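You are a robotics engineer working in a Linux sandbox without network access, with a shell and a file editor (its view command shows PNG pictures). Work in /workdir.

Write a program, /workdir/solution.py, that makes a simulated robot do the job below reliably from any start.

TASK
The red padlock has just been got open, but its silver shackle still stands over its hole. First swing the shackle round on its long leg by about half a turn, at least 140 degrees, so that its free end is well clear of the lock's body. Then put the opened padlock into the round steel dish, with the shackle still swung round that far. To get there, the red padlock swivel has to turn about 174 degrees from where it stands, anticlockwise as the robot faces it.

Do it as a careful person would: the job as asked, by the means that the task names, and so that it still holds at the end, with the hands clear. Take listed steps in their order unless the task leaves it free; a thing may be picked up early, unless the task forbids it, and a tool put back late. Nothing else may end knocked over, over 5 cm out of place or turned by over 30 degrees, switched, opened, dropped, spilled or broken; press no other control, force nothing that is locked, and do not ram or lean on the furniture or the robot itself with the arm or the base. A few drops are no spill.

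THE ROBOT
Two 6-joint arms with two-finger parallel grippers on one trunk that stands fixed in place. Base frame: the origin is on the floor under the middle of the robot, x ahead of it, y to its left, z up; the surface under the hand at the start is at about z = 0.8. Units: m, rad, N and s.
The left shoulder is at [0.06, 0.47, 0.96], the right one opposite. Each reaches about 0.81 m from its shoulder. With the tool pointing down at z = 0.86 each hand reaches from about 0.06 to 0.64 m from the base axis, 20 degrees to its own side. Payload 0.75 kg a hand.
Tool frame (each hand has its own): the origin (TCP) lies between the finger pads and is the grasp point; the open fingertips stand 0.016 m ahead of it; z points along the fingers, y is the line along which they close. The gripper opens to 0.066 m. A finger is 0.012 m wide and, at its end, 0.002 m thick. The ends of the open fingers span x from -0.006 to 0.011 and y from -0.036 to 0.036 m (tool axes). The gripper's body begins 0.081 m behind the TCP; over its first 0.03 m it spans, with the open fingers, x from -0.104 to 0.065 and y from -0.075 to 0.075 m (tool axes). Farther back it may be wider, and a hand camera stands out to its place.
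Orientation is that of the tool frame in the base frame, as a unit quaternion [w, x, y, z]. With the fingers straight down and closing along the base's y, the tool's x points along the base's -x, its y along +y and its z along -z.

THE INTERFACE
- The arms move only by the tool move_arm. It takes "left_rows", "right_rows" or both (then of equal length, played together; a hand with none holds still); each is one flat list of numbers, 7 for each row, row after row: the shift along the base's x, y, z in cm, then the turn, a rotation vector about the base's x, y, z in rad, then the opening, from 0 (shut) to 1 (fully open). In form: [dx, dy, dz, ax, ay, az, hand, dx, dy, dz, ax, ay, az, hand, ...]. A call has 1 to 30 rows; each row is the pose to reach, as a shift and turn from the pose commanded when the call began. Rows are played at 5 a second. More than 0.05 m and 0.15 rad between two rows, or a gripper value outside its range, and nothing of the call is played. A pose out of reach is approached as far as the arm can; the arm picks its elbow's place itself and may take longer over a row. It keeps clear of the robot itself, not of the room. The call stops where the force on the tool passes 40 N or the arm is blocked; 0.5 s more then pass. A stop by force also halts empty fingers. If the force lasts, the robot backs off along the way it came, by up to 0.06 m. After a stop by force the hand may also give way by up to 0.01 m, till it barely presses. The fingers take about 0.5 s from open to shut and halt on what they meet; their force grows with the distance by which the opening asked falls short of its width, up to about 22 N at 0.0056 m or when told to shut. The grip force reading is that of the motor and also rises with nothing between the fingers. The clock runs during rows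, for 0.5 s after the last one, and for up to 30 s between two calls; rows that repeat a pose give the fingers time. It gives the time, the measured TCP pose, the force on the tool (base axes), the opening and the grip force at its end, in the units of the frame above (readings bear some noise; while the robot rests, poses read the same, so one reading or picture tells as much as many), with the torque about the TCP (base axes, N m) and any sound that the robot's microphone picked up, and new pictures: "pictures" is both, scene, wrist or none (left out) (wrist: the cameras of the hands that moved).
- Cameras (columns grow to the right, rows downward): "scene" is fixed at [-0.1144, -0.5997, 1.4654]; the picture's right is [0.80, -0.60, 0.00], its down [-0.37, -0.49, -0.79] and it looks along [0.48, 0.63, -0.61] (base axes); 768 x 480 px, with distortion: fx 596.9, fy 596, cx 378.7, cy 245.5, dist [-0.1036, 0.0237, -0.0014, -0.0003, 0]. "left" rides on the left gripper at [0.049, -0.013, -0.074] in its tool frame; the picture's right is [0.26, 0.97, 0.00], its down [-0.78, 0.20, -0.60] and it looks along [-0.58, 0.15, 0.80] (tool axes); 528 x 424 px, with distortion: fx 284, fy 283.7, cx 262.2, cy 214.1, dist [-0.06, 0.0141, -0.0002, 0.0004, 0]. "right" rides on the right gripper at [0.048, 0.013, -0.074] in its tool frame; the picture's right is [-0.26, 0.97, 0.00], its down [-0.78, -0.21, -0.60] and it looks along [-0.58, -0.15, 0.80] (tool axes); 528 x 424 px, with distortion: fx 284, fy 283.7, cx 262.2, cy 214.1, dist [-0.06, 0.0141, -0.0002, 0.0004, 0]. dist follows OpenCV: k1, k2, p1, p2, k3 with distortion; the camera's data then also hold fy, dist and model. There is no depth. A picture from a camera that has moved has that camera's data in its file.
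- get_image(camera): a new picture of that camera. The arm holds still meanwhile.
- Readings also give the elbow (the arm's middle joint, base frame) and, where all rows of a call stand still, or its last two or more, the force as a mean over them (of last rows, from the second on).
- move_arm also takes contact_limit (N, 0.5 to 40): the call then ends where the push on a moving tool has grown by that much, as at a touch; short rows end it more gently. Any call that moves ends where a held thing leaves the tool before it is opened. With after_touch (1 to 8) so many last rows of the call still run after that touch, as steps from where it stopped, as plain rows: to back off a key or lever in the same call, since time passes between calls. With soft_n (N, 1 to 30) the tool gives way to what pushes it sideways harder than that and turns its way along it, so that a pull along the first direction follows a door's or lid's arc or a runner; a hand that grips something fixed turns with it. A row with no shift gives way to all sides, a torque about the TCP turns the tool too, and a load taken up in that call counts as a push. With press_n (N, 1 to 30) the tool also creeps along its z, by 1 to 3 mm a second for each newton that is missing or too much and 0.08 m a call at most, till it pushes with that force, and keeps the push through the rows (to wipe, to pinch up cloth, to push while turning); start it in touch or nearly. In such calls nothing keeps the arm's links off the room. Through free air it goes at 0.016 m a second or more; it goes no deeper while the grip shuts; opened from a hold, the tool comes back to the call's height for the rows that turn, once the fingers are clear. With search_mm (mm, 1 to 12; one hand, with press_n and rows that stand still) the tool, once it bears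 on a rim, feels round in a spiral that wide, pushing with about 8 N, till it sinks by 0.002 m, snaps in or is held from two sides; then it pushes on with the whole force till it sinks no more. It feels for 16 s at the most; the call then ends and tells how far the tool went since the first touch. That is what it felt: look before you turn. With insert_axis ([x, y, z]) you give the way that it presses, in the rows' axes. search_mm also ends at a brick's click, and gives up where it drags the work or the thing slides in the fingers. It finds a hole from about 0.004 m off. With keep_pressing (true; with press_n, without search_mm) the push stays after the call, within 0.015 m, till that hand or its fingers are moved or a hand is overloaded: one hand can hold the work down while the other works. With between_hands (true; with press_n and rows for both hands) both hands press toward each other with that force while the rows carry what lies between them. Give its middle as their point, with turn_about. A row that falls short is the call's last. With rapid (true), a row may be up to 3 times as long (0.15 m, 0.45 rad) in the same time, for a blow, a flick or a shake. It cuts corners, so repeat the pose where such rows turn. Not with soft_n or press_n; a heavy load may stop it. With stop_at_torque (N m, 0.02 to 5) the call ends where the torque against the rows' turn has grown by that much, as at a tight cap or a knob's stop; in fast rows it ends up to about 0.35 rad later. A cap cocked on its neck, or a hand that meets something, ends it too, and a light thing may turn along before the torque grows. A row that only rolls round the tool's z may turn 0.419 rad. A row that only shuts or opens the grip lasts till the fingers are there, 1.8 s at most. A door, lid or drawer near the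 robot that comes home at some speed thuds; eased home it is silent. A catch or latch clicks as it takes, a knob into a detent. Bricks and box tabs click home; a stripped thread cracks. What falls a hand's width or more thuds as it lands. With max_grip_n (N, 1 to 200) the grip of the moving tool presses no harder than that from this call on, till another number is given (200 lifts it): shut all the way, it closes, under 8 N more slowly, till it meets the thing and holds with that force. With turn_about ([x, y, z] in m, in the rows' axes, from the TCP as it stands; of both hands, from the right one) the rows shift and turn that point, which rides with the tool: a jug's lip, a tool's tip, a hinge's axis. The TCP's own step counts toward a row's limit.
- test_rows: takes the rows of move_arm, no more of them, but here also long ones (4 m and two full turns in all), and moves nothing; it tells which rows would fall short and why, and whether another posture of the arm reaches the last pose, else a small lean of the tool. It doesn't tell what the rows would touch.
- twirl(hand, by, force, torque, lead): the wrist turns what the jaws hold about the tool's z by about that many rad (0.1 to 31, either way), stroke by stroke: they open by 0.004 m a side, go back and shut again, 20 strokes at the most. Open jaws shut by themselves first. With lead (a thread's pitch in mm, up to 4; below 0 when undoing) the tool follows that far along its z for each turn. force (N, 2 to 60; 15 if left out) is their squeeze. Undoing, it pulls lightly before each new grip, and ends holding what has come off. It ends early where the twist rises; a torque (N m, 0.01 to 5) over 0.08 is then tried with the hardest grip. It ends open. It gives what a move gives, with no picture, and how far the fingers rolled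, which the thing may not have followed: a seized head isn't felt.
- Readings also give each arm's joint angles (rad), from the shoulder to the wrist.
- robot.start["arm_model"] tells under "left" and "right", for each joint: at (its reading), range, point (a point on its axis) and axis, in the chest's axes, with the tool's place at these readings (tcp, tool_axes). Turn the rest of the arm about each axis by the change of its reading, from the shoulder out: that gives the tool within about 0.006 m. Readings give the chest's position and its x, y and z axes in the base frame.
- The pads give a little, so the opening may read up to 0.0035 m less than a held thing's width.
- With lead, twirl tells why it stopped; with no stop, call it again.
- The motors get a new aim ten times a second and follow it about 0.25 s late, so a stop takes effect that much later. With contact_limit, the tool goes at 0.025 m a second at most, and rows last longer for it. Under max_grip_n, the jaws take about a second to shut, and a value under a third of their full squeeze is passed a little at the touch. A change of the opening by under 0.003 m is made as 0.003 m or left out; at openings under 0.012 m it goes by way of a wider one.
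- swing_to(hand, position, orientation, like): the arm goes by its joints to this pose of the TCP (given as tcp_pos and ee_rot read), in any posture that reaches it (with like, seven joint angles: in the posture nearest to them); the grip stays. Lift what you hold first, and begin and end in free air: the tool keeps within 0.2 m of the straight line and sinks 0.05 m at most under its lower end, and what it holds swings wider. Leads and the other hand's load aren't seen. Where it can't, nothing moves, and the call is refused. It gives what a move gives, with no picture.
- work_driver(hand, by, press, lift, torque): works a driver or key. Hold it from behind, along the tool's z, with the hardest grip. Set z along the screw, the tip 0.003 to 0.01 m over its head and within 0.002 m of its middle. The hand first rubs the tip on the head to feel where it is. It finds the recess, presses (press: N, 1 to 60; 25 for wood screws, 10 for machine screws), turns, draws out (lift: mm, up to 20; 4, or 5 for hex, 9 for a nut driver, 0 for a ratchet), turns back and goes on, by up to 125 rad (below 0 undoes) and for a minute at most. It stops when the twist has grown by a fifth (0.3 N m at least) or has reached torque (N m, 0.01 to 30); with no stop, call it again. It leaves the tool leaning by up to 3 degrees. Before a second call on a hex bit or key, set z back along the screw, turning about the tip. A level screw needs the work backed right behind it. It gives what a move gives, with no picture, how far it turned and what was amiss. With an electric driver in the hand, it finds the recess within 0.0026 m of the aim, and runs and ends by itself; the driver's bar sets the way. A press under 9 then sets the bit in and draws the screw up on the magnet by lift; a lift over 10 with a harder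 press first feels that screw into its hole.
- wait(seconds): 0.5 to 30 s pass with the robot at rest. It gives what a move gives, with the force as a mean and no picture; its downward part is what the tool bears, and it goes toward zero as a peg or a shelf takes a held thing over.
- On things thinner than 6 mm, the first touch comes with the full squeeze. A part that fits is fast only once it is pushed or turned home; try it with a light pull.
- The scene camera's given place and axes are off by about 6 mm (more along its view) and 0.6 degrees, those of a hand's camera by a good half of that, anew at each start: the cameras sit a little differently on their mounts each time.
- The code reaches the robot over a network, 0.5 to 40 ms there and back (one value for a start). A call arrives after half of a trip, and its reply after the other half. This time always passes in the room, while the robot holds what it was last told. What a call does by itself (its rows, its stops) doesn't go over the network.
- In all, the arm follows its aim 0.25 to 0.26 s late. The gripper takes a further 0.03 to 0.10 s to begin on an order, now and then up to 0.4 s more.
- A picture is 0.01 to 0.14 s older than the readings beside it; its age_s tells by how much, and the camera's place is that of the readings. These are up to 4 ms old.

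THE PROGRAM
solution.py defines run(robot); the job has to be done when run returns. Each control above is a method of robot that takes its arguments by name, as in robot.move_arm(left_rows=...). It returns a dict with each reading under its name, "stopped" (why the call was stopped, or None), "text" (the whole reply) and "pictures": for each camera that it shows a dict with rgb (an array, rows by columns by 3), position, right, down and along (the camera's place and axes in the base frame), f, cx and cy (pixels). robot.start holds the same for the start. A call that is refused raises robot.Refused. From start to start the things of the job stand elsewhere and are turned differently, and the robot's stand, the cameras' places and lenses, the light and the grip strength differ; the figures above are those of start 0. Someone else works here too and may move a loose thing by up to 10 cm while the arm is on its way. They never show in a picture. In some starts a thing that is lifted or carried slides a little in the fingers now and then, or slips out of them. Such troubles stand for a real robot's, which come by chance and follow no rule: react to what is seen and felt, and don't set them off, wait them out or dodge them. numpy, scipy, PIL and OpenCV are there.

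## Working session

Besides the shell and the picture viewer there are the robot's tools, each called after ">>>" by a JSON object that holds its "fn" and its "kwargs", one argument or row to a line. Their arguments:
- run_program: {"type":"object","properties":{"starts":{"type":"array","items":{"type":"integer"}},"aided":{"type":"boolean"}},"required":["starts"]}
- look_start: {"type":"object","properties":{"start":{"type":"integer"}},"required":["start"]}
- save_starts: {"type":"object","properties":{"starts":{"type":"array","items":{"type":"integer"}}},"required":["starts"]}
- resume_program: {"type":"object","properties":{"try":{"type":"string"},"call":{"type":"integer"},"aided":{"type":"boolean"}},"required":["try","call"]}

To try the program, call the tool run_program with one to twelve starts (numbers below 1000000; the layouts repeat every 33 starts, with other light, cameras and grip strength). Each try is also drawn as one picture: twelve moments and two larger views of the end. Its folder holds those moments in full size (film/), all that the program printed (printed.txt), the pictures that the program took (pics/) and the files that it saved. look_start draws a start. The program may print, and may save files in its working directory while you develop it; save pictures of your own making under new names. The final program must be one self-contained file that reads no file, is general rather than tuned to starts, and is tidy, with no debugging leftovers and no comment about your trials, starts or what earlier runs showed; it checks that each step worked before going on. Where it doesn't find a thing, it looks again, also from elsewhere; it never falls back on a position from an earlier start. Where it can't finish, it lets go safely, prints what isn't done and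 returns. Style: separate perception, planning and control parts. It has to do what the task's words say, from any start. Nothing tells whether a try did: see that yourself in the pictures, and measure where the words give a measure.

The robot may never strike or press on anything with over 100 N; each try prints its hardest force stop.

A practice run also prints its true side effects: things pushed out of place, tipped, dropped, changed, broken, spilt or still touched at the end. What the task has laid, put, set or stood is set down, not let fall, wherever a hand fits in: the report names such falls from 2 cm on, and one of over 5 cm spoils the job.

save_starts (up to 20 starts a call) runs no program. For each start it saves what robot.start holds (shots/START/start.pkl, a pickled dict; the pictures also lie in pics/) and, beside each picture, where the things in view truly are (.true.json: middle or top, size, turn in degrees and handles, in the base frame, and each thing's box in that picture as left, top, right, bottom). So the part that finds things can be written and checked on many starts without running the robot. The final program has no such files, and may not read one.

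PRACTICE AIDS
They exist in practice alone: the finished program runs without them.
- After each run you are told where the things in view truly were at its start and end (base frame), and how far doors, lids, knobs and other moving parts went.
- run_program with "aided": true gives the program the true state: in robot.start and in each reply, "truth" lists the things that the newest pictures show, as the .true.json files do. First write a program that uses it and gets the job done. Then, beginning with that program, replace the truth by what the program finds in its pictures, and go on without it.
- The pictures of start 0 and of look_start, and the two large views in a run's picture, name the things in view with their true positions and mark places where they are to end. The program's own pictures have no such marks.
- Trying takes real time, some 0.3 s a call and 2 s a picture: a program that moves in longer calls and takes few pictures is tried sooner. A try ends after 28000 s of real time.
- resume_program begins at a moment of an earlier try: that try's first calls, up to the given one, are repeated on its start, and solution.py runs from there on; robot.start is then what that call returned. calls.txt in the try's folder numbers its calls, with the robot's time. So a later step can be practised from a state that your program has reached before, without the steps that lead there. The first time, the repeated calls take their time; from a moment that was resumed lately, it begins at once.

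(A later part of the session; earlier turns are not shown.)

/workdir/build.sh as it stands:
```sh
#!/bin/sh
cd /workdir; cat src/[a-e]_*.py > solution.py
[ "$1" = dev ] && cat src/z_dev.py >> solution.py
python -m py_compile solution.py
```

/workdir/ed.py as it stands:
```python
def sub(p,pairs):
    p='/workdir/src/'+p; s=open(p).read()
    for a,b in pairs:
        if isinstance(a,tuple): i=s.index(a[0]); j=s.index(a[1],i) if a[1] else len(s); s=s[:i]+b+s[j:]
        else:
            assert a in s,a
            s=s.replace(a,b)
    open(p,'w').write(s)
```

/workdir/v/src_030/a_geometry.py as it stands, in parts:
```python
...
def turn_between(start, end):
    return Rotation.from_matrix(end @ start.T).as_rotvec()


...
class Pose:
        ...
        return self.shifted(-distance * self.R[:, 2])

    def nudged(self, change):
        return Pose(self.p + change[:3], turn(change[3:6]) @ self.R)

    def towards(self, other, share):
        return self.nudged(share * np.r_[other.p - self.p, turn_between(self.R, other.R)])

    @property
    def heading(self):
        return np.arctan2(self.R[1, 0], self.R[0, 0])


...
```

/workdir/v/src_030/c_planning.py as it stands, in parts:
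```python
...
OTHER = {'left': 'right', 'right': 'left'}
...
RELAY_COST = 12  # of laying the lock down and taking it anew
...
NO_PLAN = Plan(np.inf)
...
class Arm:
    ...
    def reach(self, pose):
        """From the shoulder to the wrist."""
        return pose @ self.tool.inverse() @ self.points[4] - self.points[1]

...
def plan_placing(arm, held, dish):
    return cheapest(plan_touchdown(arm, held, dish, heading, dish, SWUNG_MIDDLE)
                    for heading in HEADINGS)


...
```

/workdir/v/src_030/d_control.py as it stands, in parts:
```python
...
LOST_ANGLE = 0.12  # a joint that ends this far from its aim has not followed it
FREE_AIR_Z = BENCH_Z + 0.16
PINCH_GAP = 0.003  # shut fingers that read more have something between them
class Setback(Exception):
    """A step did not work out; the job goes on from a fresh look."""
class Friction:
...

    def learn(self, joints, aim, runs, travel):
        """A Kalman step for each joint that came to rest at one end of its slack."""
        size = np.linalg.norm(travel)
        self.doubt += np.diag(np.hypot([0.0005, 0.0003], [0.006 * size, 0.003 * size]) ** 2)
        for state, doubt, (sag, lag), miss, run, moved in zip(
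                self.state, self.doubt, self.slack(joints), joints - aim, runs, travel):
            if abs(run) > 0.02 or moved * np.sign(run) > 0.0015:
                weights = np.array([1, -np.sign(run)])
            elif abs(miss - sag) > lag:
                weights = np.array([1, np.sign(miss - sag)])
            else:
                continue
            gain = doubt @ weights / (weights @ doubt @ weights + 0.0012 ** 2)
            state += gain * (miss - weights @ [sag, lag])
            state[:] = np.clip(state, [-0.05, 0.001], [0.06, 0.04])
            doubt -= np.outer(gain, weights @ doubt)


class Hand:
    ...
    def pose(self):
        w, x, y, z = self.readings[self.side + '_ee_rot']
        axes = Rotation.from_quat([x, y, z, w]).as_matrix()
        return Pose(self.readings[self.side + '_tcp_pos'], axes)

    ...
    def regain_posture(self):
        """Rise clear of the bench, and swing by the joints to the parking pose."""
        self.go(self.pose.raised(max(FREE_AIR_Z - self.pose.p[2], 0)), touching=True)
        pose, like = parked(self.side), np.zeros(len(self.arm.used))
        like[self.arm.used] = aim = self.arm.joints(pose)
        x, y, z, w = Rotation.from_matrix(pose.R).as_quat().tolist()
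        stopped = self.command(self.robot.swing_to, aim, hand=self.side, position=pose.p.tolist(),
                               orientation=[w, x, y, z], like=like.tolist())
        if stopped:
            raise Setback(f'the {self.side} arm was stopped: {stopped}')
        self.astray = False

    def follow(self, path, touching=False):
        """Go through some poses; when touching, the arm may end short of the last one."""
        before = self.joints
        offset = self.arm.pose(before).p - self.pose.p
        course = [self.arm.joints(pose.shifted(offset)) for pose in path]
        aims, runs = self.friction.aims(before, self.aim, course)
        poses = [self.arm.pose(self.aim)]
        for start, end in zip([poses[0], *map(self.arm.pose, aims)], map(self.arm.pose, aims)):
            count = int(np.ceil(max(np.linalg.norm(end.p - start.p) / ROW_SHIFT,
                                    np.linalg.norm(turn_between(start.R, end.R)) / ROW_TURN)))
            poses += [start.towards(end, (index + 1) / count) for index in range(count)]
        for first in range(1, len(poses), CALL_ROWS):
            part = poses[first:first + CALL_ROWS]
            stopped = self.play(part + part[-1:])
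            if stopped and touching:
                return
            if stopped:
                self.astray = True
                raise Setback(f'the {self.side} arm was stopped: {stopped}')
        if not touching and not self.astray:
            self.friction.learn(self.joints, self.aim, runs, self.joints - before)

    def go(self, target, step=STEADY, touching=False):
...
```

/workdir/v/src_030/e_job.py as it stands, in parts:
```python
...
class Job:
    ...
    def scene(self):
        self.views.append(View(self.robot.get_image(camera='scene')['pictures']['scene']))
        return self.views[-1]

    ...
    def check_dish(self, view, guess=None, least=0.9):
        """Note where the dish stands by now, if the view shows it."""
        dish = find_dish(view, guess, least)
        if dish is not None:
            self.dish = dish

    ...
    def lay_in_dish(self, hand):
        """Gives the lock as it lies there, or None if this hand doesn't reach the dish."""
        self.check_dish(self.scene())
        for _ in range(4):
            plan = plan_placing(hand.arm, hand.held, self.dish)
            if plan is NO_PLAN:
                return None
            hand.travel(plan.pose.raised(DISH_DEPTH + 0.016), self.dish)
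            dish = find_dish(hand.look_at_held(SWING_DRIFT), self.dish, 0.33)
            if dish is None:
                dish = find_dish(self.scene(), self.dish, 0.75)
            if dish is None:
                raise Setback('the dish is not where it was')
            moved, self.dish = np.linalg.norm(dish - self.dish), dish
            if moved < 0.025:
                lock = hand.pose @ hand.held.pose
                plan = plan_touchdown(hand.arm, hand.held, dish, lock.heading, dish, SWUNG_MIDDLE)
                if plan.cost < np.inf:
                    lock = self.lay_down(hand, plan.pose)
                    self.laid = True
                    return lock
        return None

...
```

```bash
cd /workdir && python - <<'E'
from ed import sub
sub('d_control.py',[('''    def follow(self, path, touching=False):
        """Go through some poses; when touching, the arm may end short of the last one."""
        before = self.joints
''','''    def drive(self, path, touching):
        """Send a path with the joints' slack allowed for; gives why it ended early, or None."""
        before = self.joints
'''),('''            if stopped and touching:
                return
            if stopped:
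                self.astray = True
                raise Setback(f'the {self.side} arm was stopped: {stopped}')
        if not touching and not self.astray:
            self.friction.learn(self.joints, self.aim, runs, self.joints - before)
''','''            if stopped:
                self.friction.unsettle()
                return stopped
        if not touching and not self.astray:
            self.friction.learn(self.joints, self.aim, runs, self.joints - before)
        return None

    def follow(self, path, touching=False):
        """Go through some poses; when touching, the arm may end short of the last one.

        In a stretched arm the joints' friction reads as a force that can stop it in free
        air, so it goes on after a stop as long as it gets ahead.
        """
        for _ in range(RESTARTS):
            before = self.pose
            stopped = self.drive(path, touching)
            if not stopped or touching:
                return
            stretched = np.linalg.norm(self.arm.reach(self.pose)) > STRETCHED
            if not stretched or np.linalg.norm(self.pose.p - before.p) < 0.003:
                break
            nearest = np.argmin([pose.distance(self.pose) for pose in path])
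            path = path[nearest + 1:] or path[-1:]
        self.astray = True
        raise Setback(f'the {self.side} arm was stopped: {stopped}')
'''),('''    def learn(self, joints, aim, runs, travel):''','''    def unsettle(self):
        """A stop leaves the aims in doubt, which shows like a change of the sags."""
        self.doubt[:, 0, 0] += 0.004 ** 2

    def learn(self, joints, aim, runs, travel):'''),
('''FREE_AIR_Z =''','''STRETCHED, RESTARTS = 0.56, 12  # from the shoulder to the wrist; stops allowed beyond that
FREE_AIR_Z =''')])
sub('a_geometry.py',[('''    @property
    def heading(self):''','''    def distance(self, other):
        """Shift and turn in one; a radian counts as a tenth of a metre."""
        return np.linalg.norm(np.r_[other.p - self.p, 0.1 * turn_between(self.R, other.R)])

    @property
    def heading(self):''')])
E
./build.sh dev; awk 'length>100' src/[a-e]_*.py
```

```text
(no output)
```

>>> {"fn": "run_program", "kwargs": {
  "starts": [336]
}}

```text
start 336: the program ran to its end; ended at 130 s after 87 calls; force stops 5, the hardest at 40 N; side effects: none; picture: runs/034_start336/film.png
truly, at the start (base frame, m): red padlock middle [0.389, 0.1, 0.808], turned -91.0 degrees; steel parts dish middle [0.345, -0.092, 0.821], turned -12.0 degrees; red padlock shackle middle [0.354, 0.101, 0.807], slid to 0.008 (shut 0.0, open 0.008); red padlock key middle [0.407, 0.1, 0.808], turned -91.0 degrees; twenty-two millimetre spanner middle [0.488, -0.139, 0.804], turned -88.0 degrees; blue padlock shackle middle [0.582, 0.129, 0.809], slid to 0.0001 (shut 0.0, open 0.009); blue padlock middle [0.612, 0.142, 0.809], turned -65.0 degrees; blue padlock key middle [0.631, 0.15, 0.809], turned -65.0 degrees
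truly, at the end (base frame, m): red padlock middle [0.355, -0.095, 0.822], turned -44.0 degrees; steel parts dish middle [0.345, -0.092, 0.821], turned -12.0 degrees; twenty-four millimetre spanner middle [0.496, -0.415, 0.805], turned 91.0 degrees; red padlock shackle middle [0.312, -0.103, 0.822], slid to 0.008 (shut 0.0, open 0.008); vice jaw middle [0.57, 0.52, 0.87], slid to -0.0 (shut 0.0, open 0.08); red padlock key middle [0.367, -0.082, 0.822], turned -44.0 degrees; twenty-two millimetre spanner middle [0.488, -0.139, 0.804], turned -88.0 degrees; large lock nut middle [0.52, -0.605, 0.813], turned -90.0 degrees; vice screw bar middle [0.57, 0.595, 0.846], turned to -0.0 degrees (shut 0.0, open 200.0); small padlock shackle middle [0.646, -0.232, 0.844], slid to 0.0001 (shut 0.0, open 0.008); big padlock shackle middle [0.662, -0.484, 0.852], slid to 0.0001 (shut 0.0, open 0.011); small padlock middle [0.646, -0.232, 0.816], turned 145.0 degrees
truly, parts that move: red padlock shackle slides from 0 (shut) to 8 (open) mm: 8 at the start, 8 to 8 on the way, 8 at the end; blue padlock shackle slides from 0 (shut) to 9 (open) mm: 0.1 at the start, 0.1 to 0.1 on the way, 0.1 at the end; small padlock shackle slides from 0 (shut) to 8 (open) mm: 0.1 at the start, 0.1 to 0.1 on the way, 0.1 at the end; big padlock shackle slides from 0 (shut) to 11 (open) mm: 0.1 at the start, 0.1 to 0.1 on the way, 0.1 at the end; vice jaw slides from 0 (shut) to 80 (open) mm: -0 at the start, -0 to -0 on the way, -0 at the end; vice screw bar turns from 0 (shut) to 200 (open) degrees: -0 at the start, -0 to -0 on the way, -0 at the end
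Done: the opened padlock lies in the dish.
```

```bash
cd /workdir && awk '/plan_placing/,0' runs/034_start336/trace.txt | grep -v "plan_relay" | sed 's/stopped in row/STOP/; s/(left hand): the force on the tool passed its limit at 40 N (the readings are from after the stop); the commanded pose is now the measured one//' | cut -c1-170 | head -40
```

```text
   [19] plan_placing: cost 10.9 None None p[ 345.8 -107.   832.3] x[-0.36  0.89 -0.26] z[ 0.09 -0.24 -0.97] (0.0s)
71 lay_in_dish/travel left n32 p[ 344. -107.  886.] err[-1.6 -0.2  9.9][-0.4 -0.5 -0.1] F[  5. -11.  -2.] gap 0.0368 
   [19] find_held_lock: p[6.6 0.1 9.2] x[ 0.97  0.01 -0.26] z[-0.26  0.   -0.97] phi 151 b 0.69 w 0.91 (0.2s)
      fit_dish [ 0.348 -0.101  0.817] support 0.69
   [20] find_dish: [ 0.3484 -0.101   0.814 ] (0.4s)
   [21] plan_placing: cost inf None None None (0.0s)
   CALL ['_follow', 'follow', 'drive', 'play'] STOP 3  [] [ 1.107  1.019  0.489  0.016  1.36  -0.049] [ 1.1512  0.5924  1.2064 -0.1638  1.4344  2.1523]
   CALL ['_follow', 'follow', 'drive', 'play'] STOP 4  [] [1.107 0.99  0.543 0.01  1.346 0.056] [ 1.153   0.5832  1.2238 -0.1704  1.4413  2.2313]
   CALL ['_follow', 'follow', 'drive', 'play'] STOP 4  [] [ 1.108  0.949  0.585 -0.002  1.354  0.22 ] [ 1.1567  0.5668  1.2655 -0.1837  1.4464  2.3907]
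   CALL ['_follow', 'follow', 'drive', 'play'] STOP 4  [] [ 1.112  0.925  0.627 -0.014  1.356  0.342] [ 1.1571  0.6341  1.2845 -0.1851  1.3919  2.3995]
   CALL ['_follow', 'follow', 'drive', 'play'] STOP 3  [] [ 1.112  0.897  0.695 -0.017  1.34   0.417] [ 1.1583  0.6623  1.3056 -0.1866  1.3437  2.4098]
84 lay_aside/travel left n34 p[287.  45. 860.] err[ 5.4 -8.4 16.6][ 0.3 -1.2 -0.1] F[ 1. -3.  4.] gap 0.0368 
85 lay_down/settle left n2 p[281.  55. 856.] err[-0.3  1.3 -3.9][ 0.3 -0.1  0.1] F[ 10. -24.  -5.] gap 0.0368 
86 lay_down/settle left n1 p[283.  51. 866.] err[ 1.4 -2.5  5.8][ 0.2 -0.2  0.1] F[ -1.   2. -10.] gap 0.0368 
87 lay_down/settle left n1 p[281.  53. 861.] err[-0.3 -0.8  1. ][-0.1  0.  -0.3] F[ 10. -24.  -4.] gap 0.0368 
89 lay_aside/lay_down left n4 p[281.  55. 832.] err[-0.7  1.1  1.7][-0.3 -0.3  0.4] F[ 2. -4.  4.] gap 0.0368 
90 lay_aside/lay_down left n3 p[282.  54. 820.] err[0.2 0.4 4.4][-0.1 -0.1 -0.2] F[-5.  7.  9.] gap 0.0368 
94 lay_aside/lay_down left n9 p[270.  24. 874.] err[-0.1 -1.9 -2.2][ 0.3  0.2 -0.5] F[-8. 25. -1.] gap 0.0499 
   [21] follow_lying_lock: p[283.8  50.5 807.3] x[-0.37 -0.93 -0.  ] z[-0.12  0.04  0.99] phi 169 b 0.90 w 0.97 (0.2s)
   grasp cost 0.0 right 0.064 p[-0.4  0.  10.2] x[ 0.97  0.   -0.26] z[-0.26  0.   -0.97]
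99 park/travel left n17 p[ 300.  355. 1069.] err[-0.2 -5.3 -1.2][-2.3 -2.3  0.7] F[ 5. -4. -4.] gap 0.0499 
104 pick/travel right n15 p[263.  32. 900.] err[-0.7 -1.2 -3.7][-0.7  0.  -0.2] F[ -6. -18.   0.] gap 0.0635 
   [22] follow_lying_lock: p[276.7  60.5 806.1] x[-0.39 -0.92  0.04] z[-0.01  0.05  1.  ] phi 180 b 0.83 w 0.99 (0.2s)
105 advance/pick right n3 p[272.  56. 861.] err[-0.3  2.8  0.9][-0.3 -0.   0.3] F[-10. -22.  -0.] gap 0.0635 
   [23] follow_lying_lock: p[277.1  60.6 806.1] x[-0.39 -0.92  0.01] z[0.01 0.01 1.  ] phi 178 b 0.86 w 0.83 (0.2s)
106 advance/pick right n2 p[278.  58. 842.] err[2.1 2.1 4.7][ 0.3 -0.3 -0.3] F[2. 5. 6.] gap 0.0635 
   [24] follow_lying_lock: p[277.9  60.4 806.3] x[-0.38 -0.92  0.01] z[0.01 0.   1.  ] phi 173 b 0.79 w 0.71 (0.2s)
108 pick/settle right n1 p[277.  56. 836.] err[ 0.9 -0.6  0.4][-0.2  0.1  0.2] F[2. 4. 6.] gap 0.0635 
109 advance/pick right n3 p[278.  61. 817.] err[-0.1 -0.1  2.6][-0.   0.1 -0.2] F[ -7. -19.   6.] gap 0.0635 
   [25] follow_lying_lock: p[278.9  61.5 806. ] x[-0.39 -0.92  0.03] z[-0.    0.03  1.  ] phi 171 b 0.77 w 0.87 (0.2s)
112 pick/lift right n3 p[276.  62. 828.] err[-0.9 -1.7 -9. ][-0.8  0.3  0.1] F[ -1.   1. -11.] gap 0.0371 
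   [26] find_held_lock: p[ 3.8 -0.3 10.3] x[ 0.96 -0.01 -0.29] z[-0.29  0.02 -0.96] phi 172 b 0.54 w 0.84 (0.7s)
   [27] find_dish: [ 0.3526 -0.0942  0.814 ] (1.5s)
   [28] plan_placing: cost 0.0 None None p[364.3 -97.9 832.5] x[-0.69 -0.67 -0.29] z[ 0.19  0.21 -0.96] (0.0s)
118 lay_in_dish/travel right n14 p[ 362. -100.  870.] err[-2.6 -2.4 -6.6][-0.4  0.3 -0.2] F[-2. -1.  0.] gap 0.0371 
   [28] find_held_lock: p[ 4.3 -0.3 10. ] x[ 0.96 -0.01 -0.27] z[-0.27  0.   -0.96] phi 171 b 0.71 w 0.78 (0.3s)
      fit_dish [ 0.344 -0.092  0.817] support 0.60
   [29] find_dish: [ 0.344  -0.0922  0.814 ] (0.7s)
120 lay_down/settle right n2 p[357. -95. 868.] err[ 0.7  0.2 -2. ][ 0.   0.2 -0.1] F[-10. -15.  -0.] gap 0.0371 
121 lay_in_dish/lay_down right n3 p[360. -91. 848.] err[3.7 4.  3.3][ 0.2 -0.1  0.1] F[2. 1. 5.] gap 0.0371 
```

```bash
cd /workdir && python - <<'E'
from ed import sub
sub('e_job.py',[('''        """Gives the lock as it lies there, or None if this hand doesn't reach the dish."""
        self.check_dish(self.scene())
        for _ in range(4):
            plan = plan_placing(hand.arm, hand.held, self.dish)
            if plan is NO_PLAN:
                return None
''','''        """Gives the lock as it lies there, or None if this hand doesn't reach the dish well."""
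        self.check_dish(self.scene())
        for _ in range(4):
            plan, other = (plan_placing(self.arms[side], hand.held, self.dish)
                           for side in (hand.side, OTHER[hand.side]))
            if plan is NO_PLAN or plan.cost > other.cost + RELAY_COST / 2:
                return None
''')])
E
./build.sh dev; awk 'length>100' src/[a-e]_*.py; grep -h "plan_placing" runs/0[23]*/trace.txt | awk '{print $4}' | sort -n | uniq -c | awk '{printf "%s:%s ",$2,$1}'; echo; grep -h "grasp cost" runs/0[23]*/trace.txt | awk '{print int($3)}' | sort -n | uniq -c | awk '{printf "%s:%s ",$2,$1}'
```

```text
0.0:71 inf:29 0.1:3 0.2:1 3.9:1 5.6:1 10.1:1 10.9:1 
0:71 1:27 2:5 3:10 4:20 5:4 6:11 7:3 8:2 16:2 17:2 
```

>>> {"fn": "run_program", "kwargs": {
  "starts": [336,111,112,113]
}}

```text
start 336: the program ran to its end; ended at 115 s after 80 calls; force stops 0; side effects: none; picture: runs/035_start336/film.png
truly, at the start (base frame, m): red padlock middle [0.389, 0.1, 0.808], turned -91.0 degrees; steel parts dish middle [0.345, -0.092, 0.821], turned -12.0 degrees; red padlock shackle middle [0.354, 0.101, 0.807], slid to 0.008 (shut 0.0, open 0.008); red padlock key middle [0.407, 0.1, 0.808], turned -91.0 degrees; twenty-two millimetre spanner middle [0.488, -0.139, 0.804], turned -88.0 degrees; blue padlock shackle middle [0.582, 0.129, 0.809], slid to 0.0001 (shut 0.0, open 0.009); blue padlock middle [0.612, 0.142, 0.809], turned -65.0 degrees; blue padlock key middle [0.631, 0.15, 0.809], turned -65.0 degrees
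truly, at the end (base frame, m): red padlock middle [0.341, -0.181, 0.822], turned -43.0 degrees; steel parts dish middle [0.332, -0.178, 0.821], turned -13.0 degrees; red padlock shackle middle [0.299, -0.189, 0.824], slid to 0.008 (shut 0.0, open 0.008); red padlock key middle [0.354, -0.167, 0.822], turned -43.0 degrees; twenty-four millimetre spanner middle [0.496, -0.415, 0.805], turned 91.0 degrees; vice jaw middle [0.57, 0.52, 0.87], slid to -0.0 (shut 0.0, open 0.08); twenty-two millimetre spanner middle [0.488, -0.139, 0.804], turned -88.0 degrees; large lock nut middle [0.52, -0.605, 0.813], turned -90.0 degrees; vice screw bar middle [0.57, 0.595, 0.846], turned to -0.0 degrees (shut 0.0, open 200.0); small padlock shackle middle [0.646, -0.232, 0.844], slid to 0.0001 (shut 0.0, open 0.008); big padlock shackle middle [0.662, -0.484, 0.852], slid to 0.0001 (shut 0.0, open 0.011); small padlock middle [0.646, -0.232, 0.816], turned 145.0 degrees
truly, parts that move: red padlock shackle slides from 0 (shut) to 8 (open) mm: 8 at the start, 8 to 8 on the way, 8 at the end; blue padlock shackle slides from 0 (shut) to 9 (open) mm: 0.1 at the start, 0.1 to 0.1 on the way, 0.1 at the end; small padlock shackle slides from 0 (shut) to 8 (open) mm: 0.1 at the start, 0.1 to 0.1 on the way, 0.1 at the end; vice jaw slides from 0 (shut) to 80 (open) mm: -0 at the start, -0 to -0 on the way, -0 at the end; vice screw bar turns from 0 (shut) to 200 (open) degrees: -0 at the start, -0 to -0 on the way, -0 at the end; big padlock shackle slides from 0 (shut) to 11 (open) mm: 0.1 at the start, 0.1 to 0.1 on the way, 0.1 at the end
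Done: the opened padlock lies in the dish.

start 111: the program ran to its end; ended at 88 s after 58 calls; force stops 0; side effects: none; picture: runs/035_start111/film.png
truly, at the start (base frame, m): red padlock middle [0.489, 0.1, 0.808], turned -91.0 degrees; steel parts dish middle [0.364, -0.044, 0.821], turned -56.0 degrees; red padlock shackle middle [0.454, 0.101, 0.807], slid to 0.008 (shut 0.0, open 0.008); twenty-two millimetre spanner middle [0.588, -0.139, 0.804], turned -88.0 degrees; red padlock key middle [0.507, 0.1, 0.808], turned -91.0 degrees
truly, at the end (base frame, m): red padlock middle [0.356, -0.051, 0.822], turned -157.0 degrees; steel parts dish middle [0.364, -0.044, 0.821], turned -56.0 degrees; red padlock key middle [0.363, -0.068, 0.822], turned -157.0 degrees; twenty-four millimetre spanner middle [0.596, -0.415, 0.805], turned 91.0 degrees; red padlock shackle middle [0.366, -0.009, 0.821], slid to 0.008 (shut 0.0, open 0.008)
truly, parts that move: red padlock shackle slides from 0 (shut) to 8 (open) mm: 8 at the start, 8 to 8 on the way, 8 at the end; blue padlock shackle slides from 0 (shut) to 9 (open) mm: 0.1 at the start, 0.1 to 0.1 on the way, 0.1 at the end; small padlock shackle slides from 0 (shut) to 8 (open) mm: 0.1 at the start, 0.1 to 0.1 on the way, 0.1 at the end
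Done: the opened padlock lies in the dish.

start 112: the program ran to its end; ended at 112 s after 79 calls; force stops 0; side effects: none; picture: runs/035_start112/film.png
truly, at the start (base frame, m): red padlock middle [0.439, 0.05, 0.808], turned -90.0 degrees; steel parts dish middle [0.338, -0.131, 0.821], turned 47.0 degrees; red padlock shackle middle [0.404, 0.051, 0.807], slid to 0.008 (shut 0.0, open 0.008); red padlock key middle [0.457, 0.05, 0.808], turned -90.0 degrees; twenty-two millimetre spanner middle [0.538, -0.189, 0.804], turned -88.0 degrees; blue padlock shackle middle [0.632, 0.079, 0.809], slid to 0.0001 (shut 0.0, open 0.009); blue padlock middle [0.662, 0.092, 0.809], turned -65.0 degrees; blue padlock key middle [0.681, 0.1, 0.809], turned -65.0 degrees; small padlock shackle middle [0.696, -0.282, 0.844], slid to 0.0001 (shut 0.0, open 0.008); small padlock middle [0.696, -0.282, 0.816], turned 145.0 degrees; twenty-four millimetre spanner middle [0.546, -0.465, 0.805], turned 91.0 degrees
truly, at the end (base frame, m): red padlock middle [0.339, -0.132, 0.822], turned -41.0 degrees; steel parts dish middle [0.338, -0.131, 0.821], turned 47.0 degrees; red padlock shackle middle [0.297, -0.142, 0.822], slid to 0.008 (shut 0.0, open 0.008); red padlock key middle [0.351, -0.118, 0.822], turned -41.0 degrees; twenty-four millimetre spanner middle [0.546, -0.465, 0.805], turned 91.0 degrees; twenty-two millimetre spanner middle [0.538, -0.189, 0.804], turned -88.0 degrees; vice jaw middle [0.62, 0.47, 0.87], slid to -0.0 (shut 0.0, open 0.08); vice screw bar middle [0.62, 0.545, 0.846], turned to -0.0 degrees (shut 0.0, open 200.0)
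truly, parts that move: red padlock shackle slides from 0 (shut) to 8 (open) mm: 8 at the start, 8 to 8 on the way, 8 at the end; blue padlock shackle slides from 0 (shut) to 9 (open) mm: 0.1 at the start, 0.1 to 0.1 on the way, 0.1 at the end; small padlock shackle slides from 0 (shut) to 8 (open) mm: 0.1 at the start, 0.1 to 0.1 on the way, 0.1 at the end; vice jaw slides from 0 (shut) to 80 (open) mm: -0 at the start, -0 to -0 on the way, -0 at the end; vice screw bar turns from 0 (shut) to 200 (open) degrees: -0 at the start, -0 to -0 on the way, -0 at the end
Done: the opened padlock lies in the dish.

start 113: the program ran to its end; ended at 117 s after 79 calls; force stops 0; side effects: none; picture: runs/035_start113/film.png
truly, at the start (base frame, m): red padlock middle [0.439, 0.05, 0.808], turned -90.0 degrees; steel parts dish middle [0.38, -0.15, 0.821], turned 2.0 degrees; red padlock shackle middle [0.404, 0.051, 0.807], slid to 0.008 (shut 0.0, open 0.008); twenty-two millimetre spanner middle [0.538, -0.189, 0.804], turned -88.0 degrees; red padlock key middle [0.457, 0.05, 0.808], turned -90.0 degrees; small padlock shackle middle [0.696, -0.282, 0.844], slid to 0.0001 (shut 0.0, open 0.008); blue padlock shackle middle [0.632, 0.079, 0.809], slid to 0.0001 (shut 0.0, open 0.009); twenty-four millimetre spanner middle [0.546, -0.465, 0.805], turned 91.0 degrees; small padlock middle [0.696, -0.282, 0.816], turned 145.0 degrees
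truly, at the end (base frame, m): red padlock middle [0.386, -0.152, 0.822], turned -41.0 degrees; steel parts dish middle [0.38, -0.15, 0.821], turned 2.0 degrees; red padlock shackle middle [0.344, -0.162, 0.822], slid to 0.008 (shut 0.0, open 0.008); red padlock key middle [0.398, -0.139, 0.822], turned -41.0 degrees; twenty-four millimetre spanner middle [0.546, -0.465, 0.805], turned 91.0 degrees; vice jaw middle [0.62, 0.47, 0.87], slid to -0.0 (shut 0.0, open 0.08); twenty-two millimetre spanner middle [0.538, -0.189, 0.804], turned -88.0 degrees; vice screw bar middle [0.62, 0.545, 0.846], turned to -0.0 degrees (shut 0.0, open 200.0)
truly, parts that move: red padlock shackle slides from 0 (shut) to 8 (open) mm: 8 at the start, 8 to 8 on the way, 8 at the end; small padlock shackle slides from 0 (shut) to 8 (open) mm: 0.1 at the start, 0.1 to 0.1 on the way, 0.1 at the end; blue padlock shackle slides from 0 (shut) to 9 (open) mm: 0.1 at the start, 0.1 to 0.1 on the way, 0.1 at the end; vice jaw slides from 0 (shut) to 80 (open) mm: -0 at the start, -0 to -0 on the way, -0 at the end; vice screw bar turns from 0 (shut) to 200 (open) degrees: -0 at the start, -0 to -0 on the way, -0 at the end
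Done: the opened padlock lies in the dish.
```

```bash
cd /workdir && awk '/plan_relay/,0' runs/035_start336/trace.txt | grep -v "follow_lying\|fit_dish\|advance/pick" | cut -c1-140; ./build.sh; cp solution.py good_036.py; md5sum solution.py; awk 'length>100' solution.py; tail -3 solution.py
```

```text
   [19] plan_relay: cost 0.6 None None p[281.4  52.7 818.4] x[-0.37 -0.89 -0.26] z[ 0.11  0.24 -0.96] (0.4s)
69 lay_aside/travel left n10 p[280.  52. 845.] err[-1.3 -0.3  2. ][-0.5  0.2  0. ] F[ 1. -4.  5.] gap 0.0368 
70 lay_down/settle left n1 p[280.  54. 843.] err[-1.3  1.4 -2.1][0.2 0.2 0.1] F[-8. 20. -0.] gap 0.0368 
71 lay_aside/lay_down left n2 p[281.  54. 829.] err[-0.6  1.7 -1.3][0.4 0.1 0.1] F[ 1. -4.  4.] gap 0.0368 
72 lay_aside/lay_down left n2 p[281.  53. 819.] err[-0.   0.1  3.9][ 0.1 -0.1  0.4] F[-3.  4. 13.] gap 0.0368 
76 lay_aside/lay_down left n9 p[269.  25. 876.] err[-0.5  0.6 -0.2][-0.3  0.2  0.2] F[-9. 24. -2.] gap 0.0499 
   grasp cost 0.0 right 0.064 p[-0.4  0.  10.2] x[ 0.97  0.   -0.26] z[-0.26  0.   -0.97]
80 park/travel left n17 p[ 301.  361. 1077.] err[1.3 1.3 7.2][ 0.1 -0.6  0.1] F[ 0. -3. -9.] gap 0.0499 
86 pick/travel right n15 p[262.  31. 904.] err[-1.7 -2.7 -0.2][-0.6  0.4 -0.2] F[ -6. -18.   1.] gap 0.0638 
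90 pick/settle right n3 p[278.  59. 834.] err[ 1.2  1.6 -0.9][ 0.1 -0.  -0.3] F[ -8. -22.   1.] gap 0.0638 
91 pick/settle right n1 p[275.  57. 833.] err[-1.3 -0.5 -2.7][-0.2  0.2  0. ] F[ 8. 20. -5.] gap 0.0638 
92 pick/settle right n1 p[276.  58. 836.] err[-0.5  0.7  1.1][-0.2 -0.1  0.1] F[ 0. -2. -9.] gap 0.0638 
96 pick/lift right n3 p[276.  65. 835.] err[ 0.4 -0.5 -2.3][-0.3 -0.1 -0.4] F[ -2.  -1. -11.] gap 0.0368 
   [24] find_held_lock: p[ 6.7 -0.3  9.3] x[ 0.98  0.01 -0.21] z[-0.21 -0.   -0.98] phi 166 b 0.53 w 0.75 (0.7s)
   [25] find_dish: [ 0.3394 -0.1802  0.814 ] (1.6s)
   [26] plan_placing: cost 0.0 None None p[ 353.7 -180.9  832. ] x[-0.69 -0.7  -0.21] z[ 0.15  0.15 -0.98] (0.0s)
   [26] plan_placing: cost inf None None None (0.0s)
103 lay_in_dish/travel right n17 p[ 356. -182.  873.] err[ 2.1 -0.7 -2.9][-0.2  0.3 -0.2] F[1. 1. 4.] gap 0.0368 
   [26] find_held_lock: p[ 6.1 -0.3  9.8] x[ 0.97  0.01 -0.24] z[-0.24  0.   -0.97] phi 166 b 0.71 w 0.70 (0.2s)
   [27] find_dish: [ 0.3318 -0.1772  0.814 ] (0.5s)
105 lay_down/settle right n2 p[ 346. -179.  871.] err[ 0.2  0.  -1.8][-0.4  0.5 -0. ] F[12. 13. -5.] gap 0.0368 
106 lay_in_dish/lay_down right n4 p[ 344. -179.  842.] err[-1.  -0.1 -2.5][-0.1  0.2  0.4] F[2. 2. 6.] gap 0.0368 
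108 lay_in_dish/lay_down right n2 p[ 345. -178.  832.] err[-0.6  0.7  2.7][-0.  -0.   0.4] F[ 2.  0. 11.] gap 0.0368 
112 lay_in_dish/lay_down right n9 p[ 324. -198.  894.] err[-0.4  2.1  3.1][ 0.4 -0.4  0.1] F[ 9.  9. -5.] gap 0.0499 
115 park/travel right n9 p[ 298. -360. 1068.] err[-1.5  0.1 -1.5][0.1 0.1 0.3] F[ 1.  1. -9.] gap 0.0499 
   [29] find_dish: [ 0.3398 -0.18    0.814 ] (1.5s)
Done: the opened padlock lies in the dish.
0e7ed8f73a3c3654f6fe1e229894d135  solution.py
    except Setback as setback:
        print(f'Stopping, as {setback}.')
    print(job.report())
```

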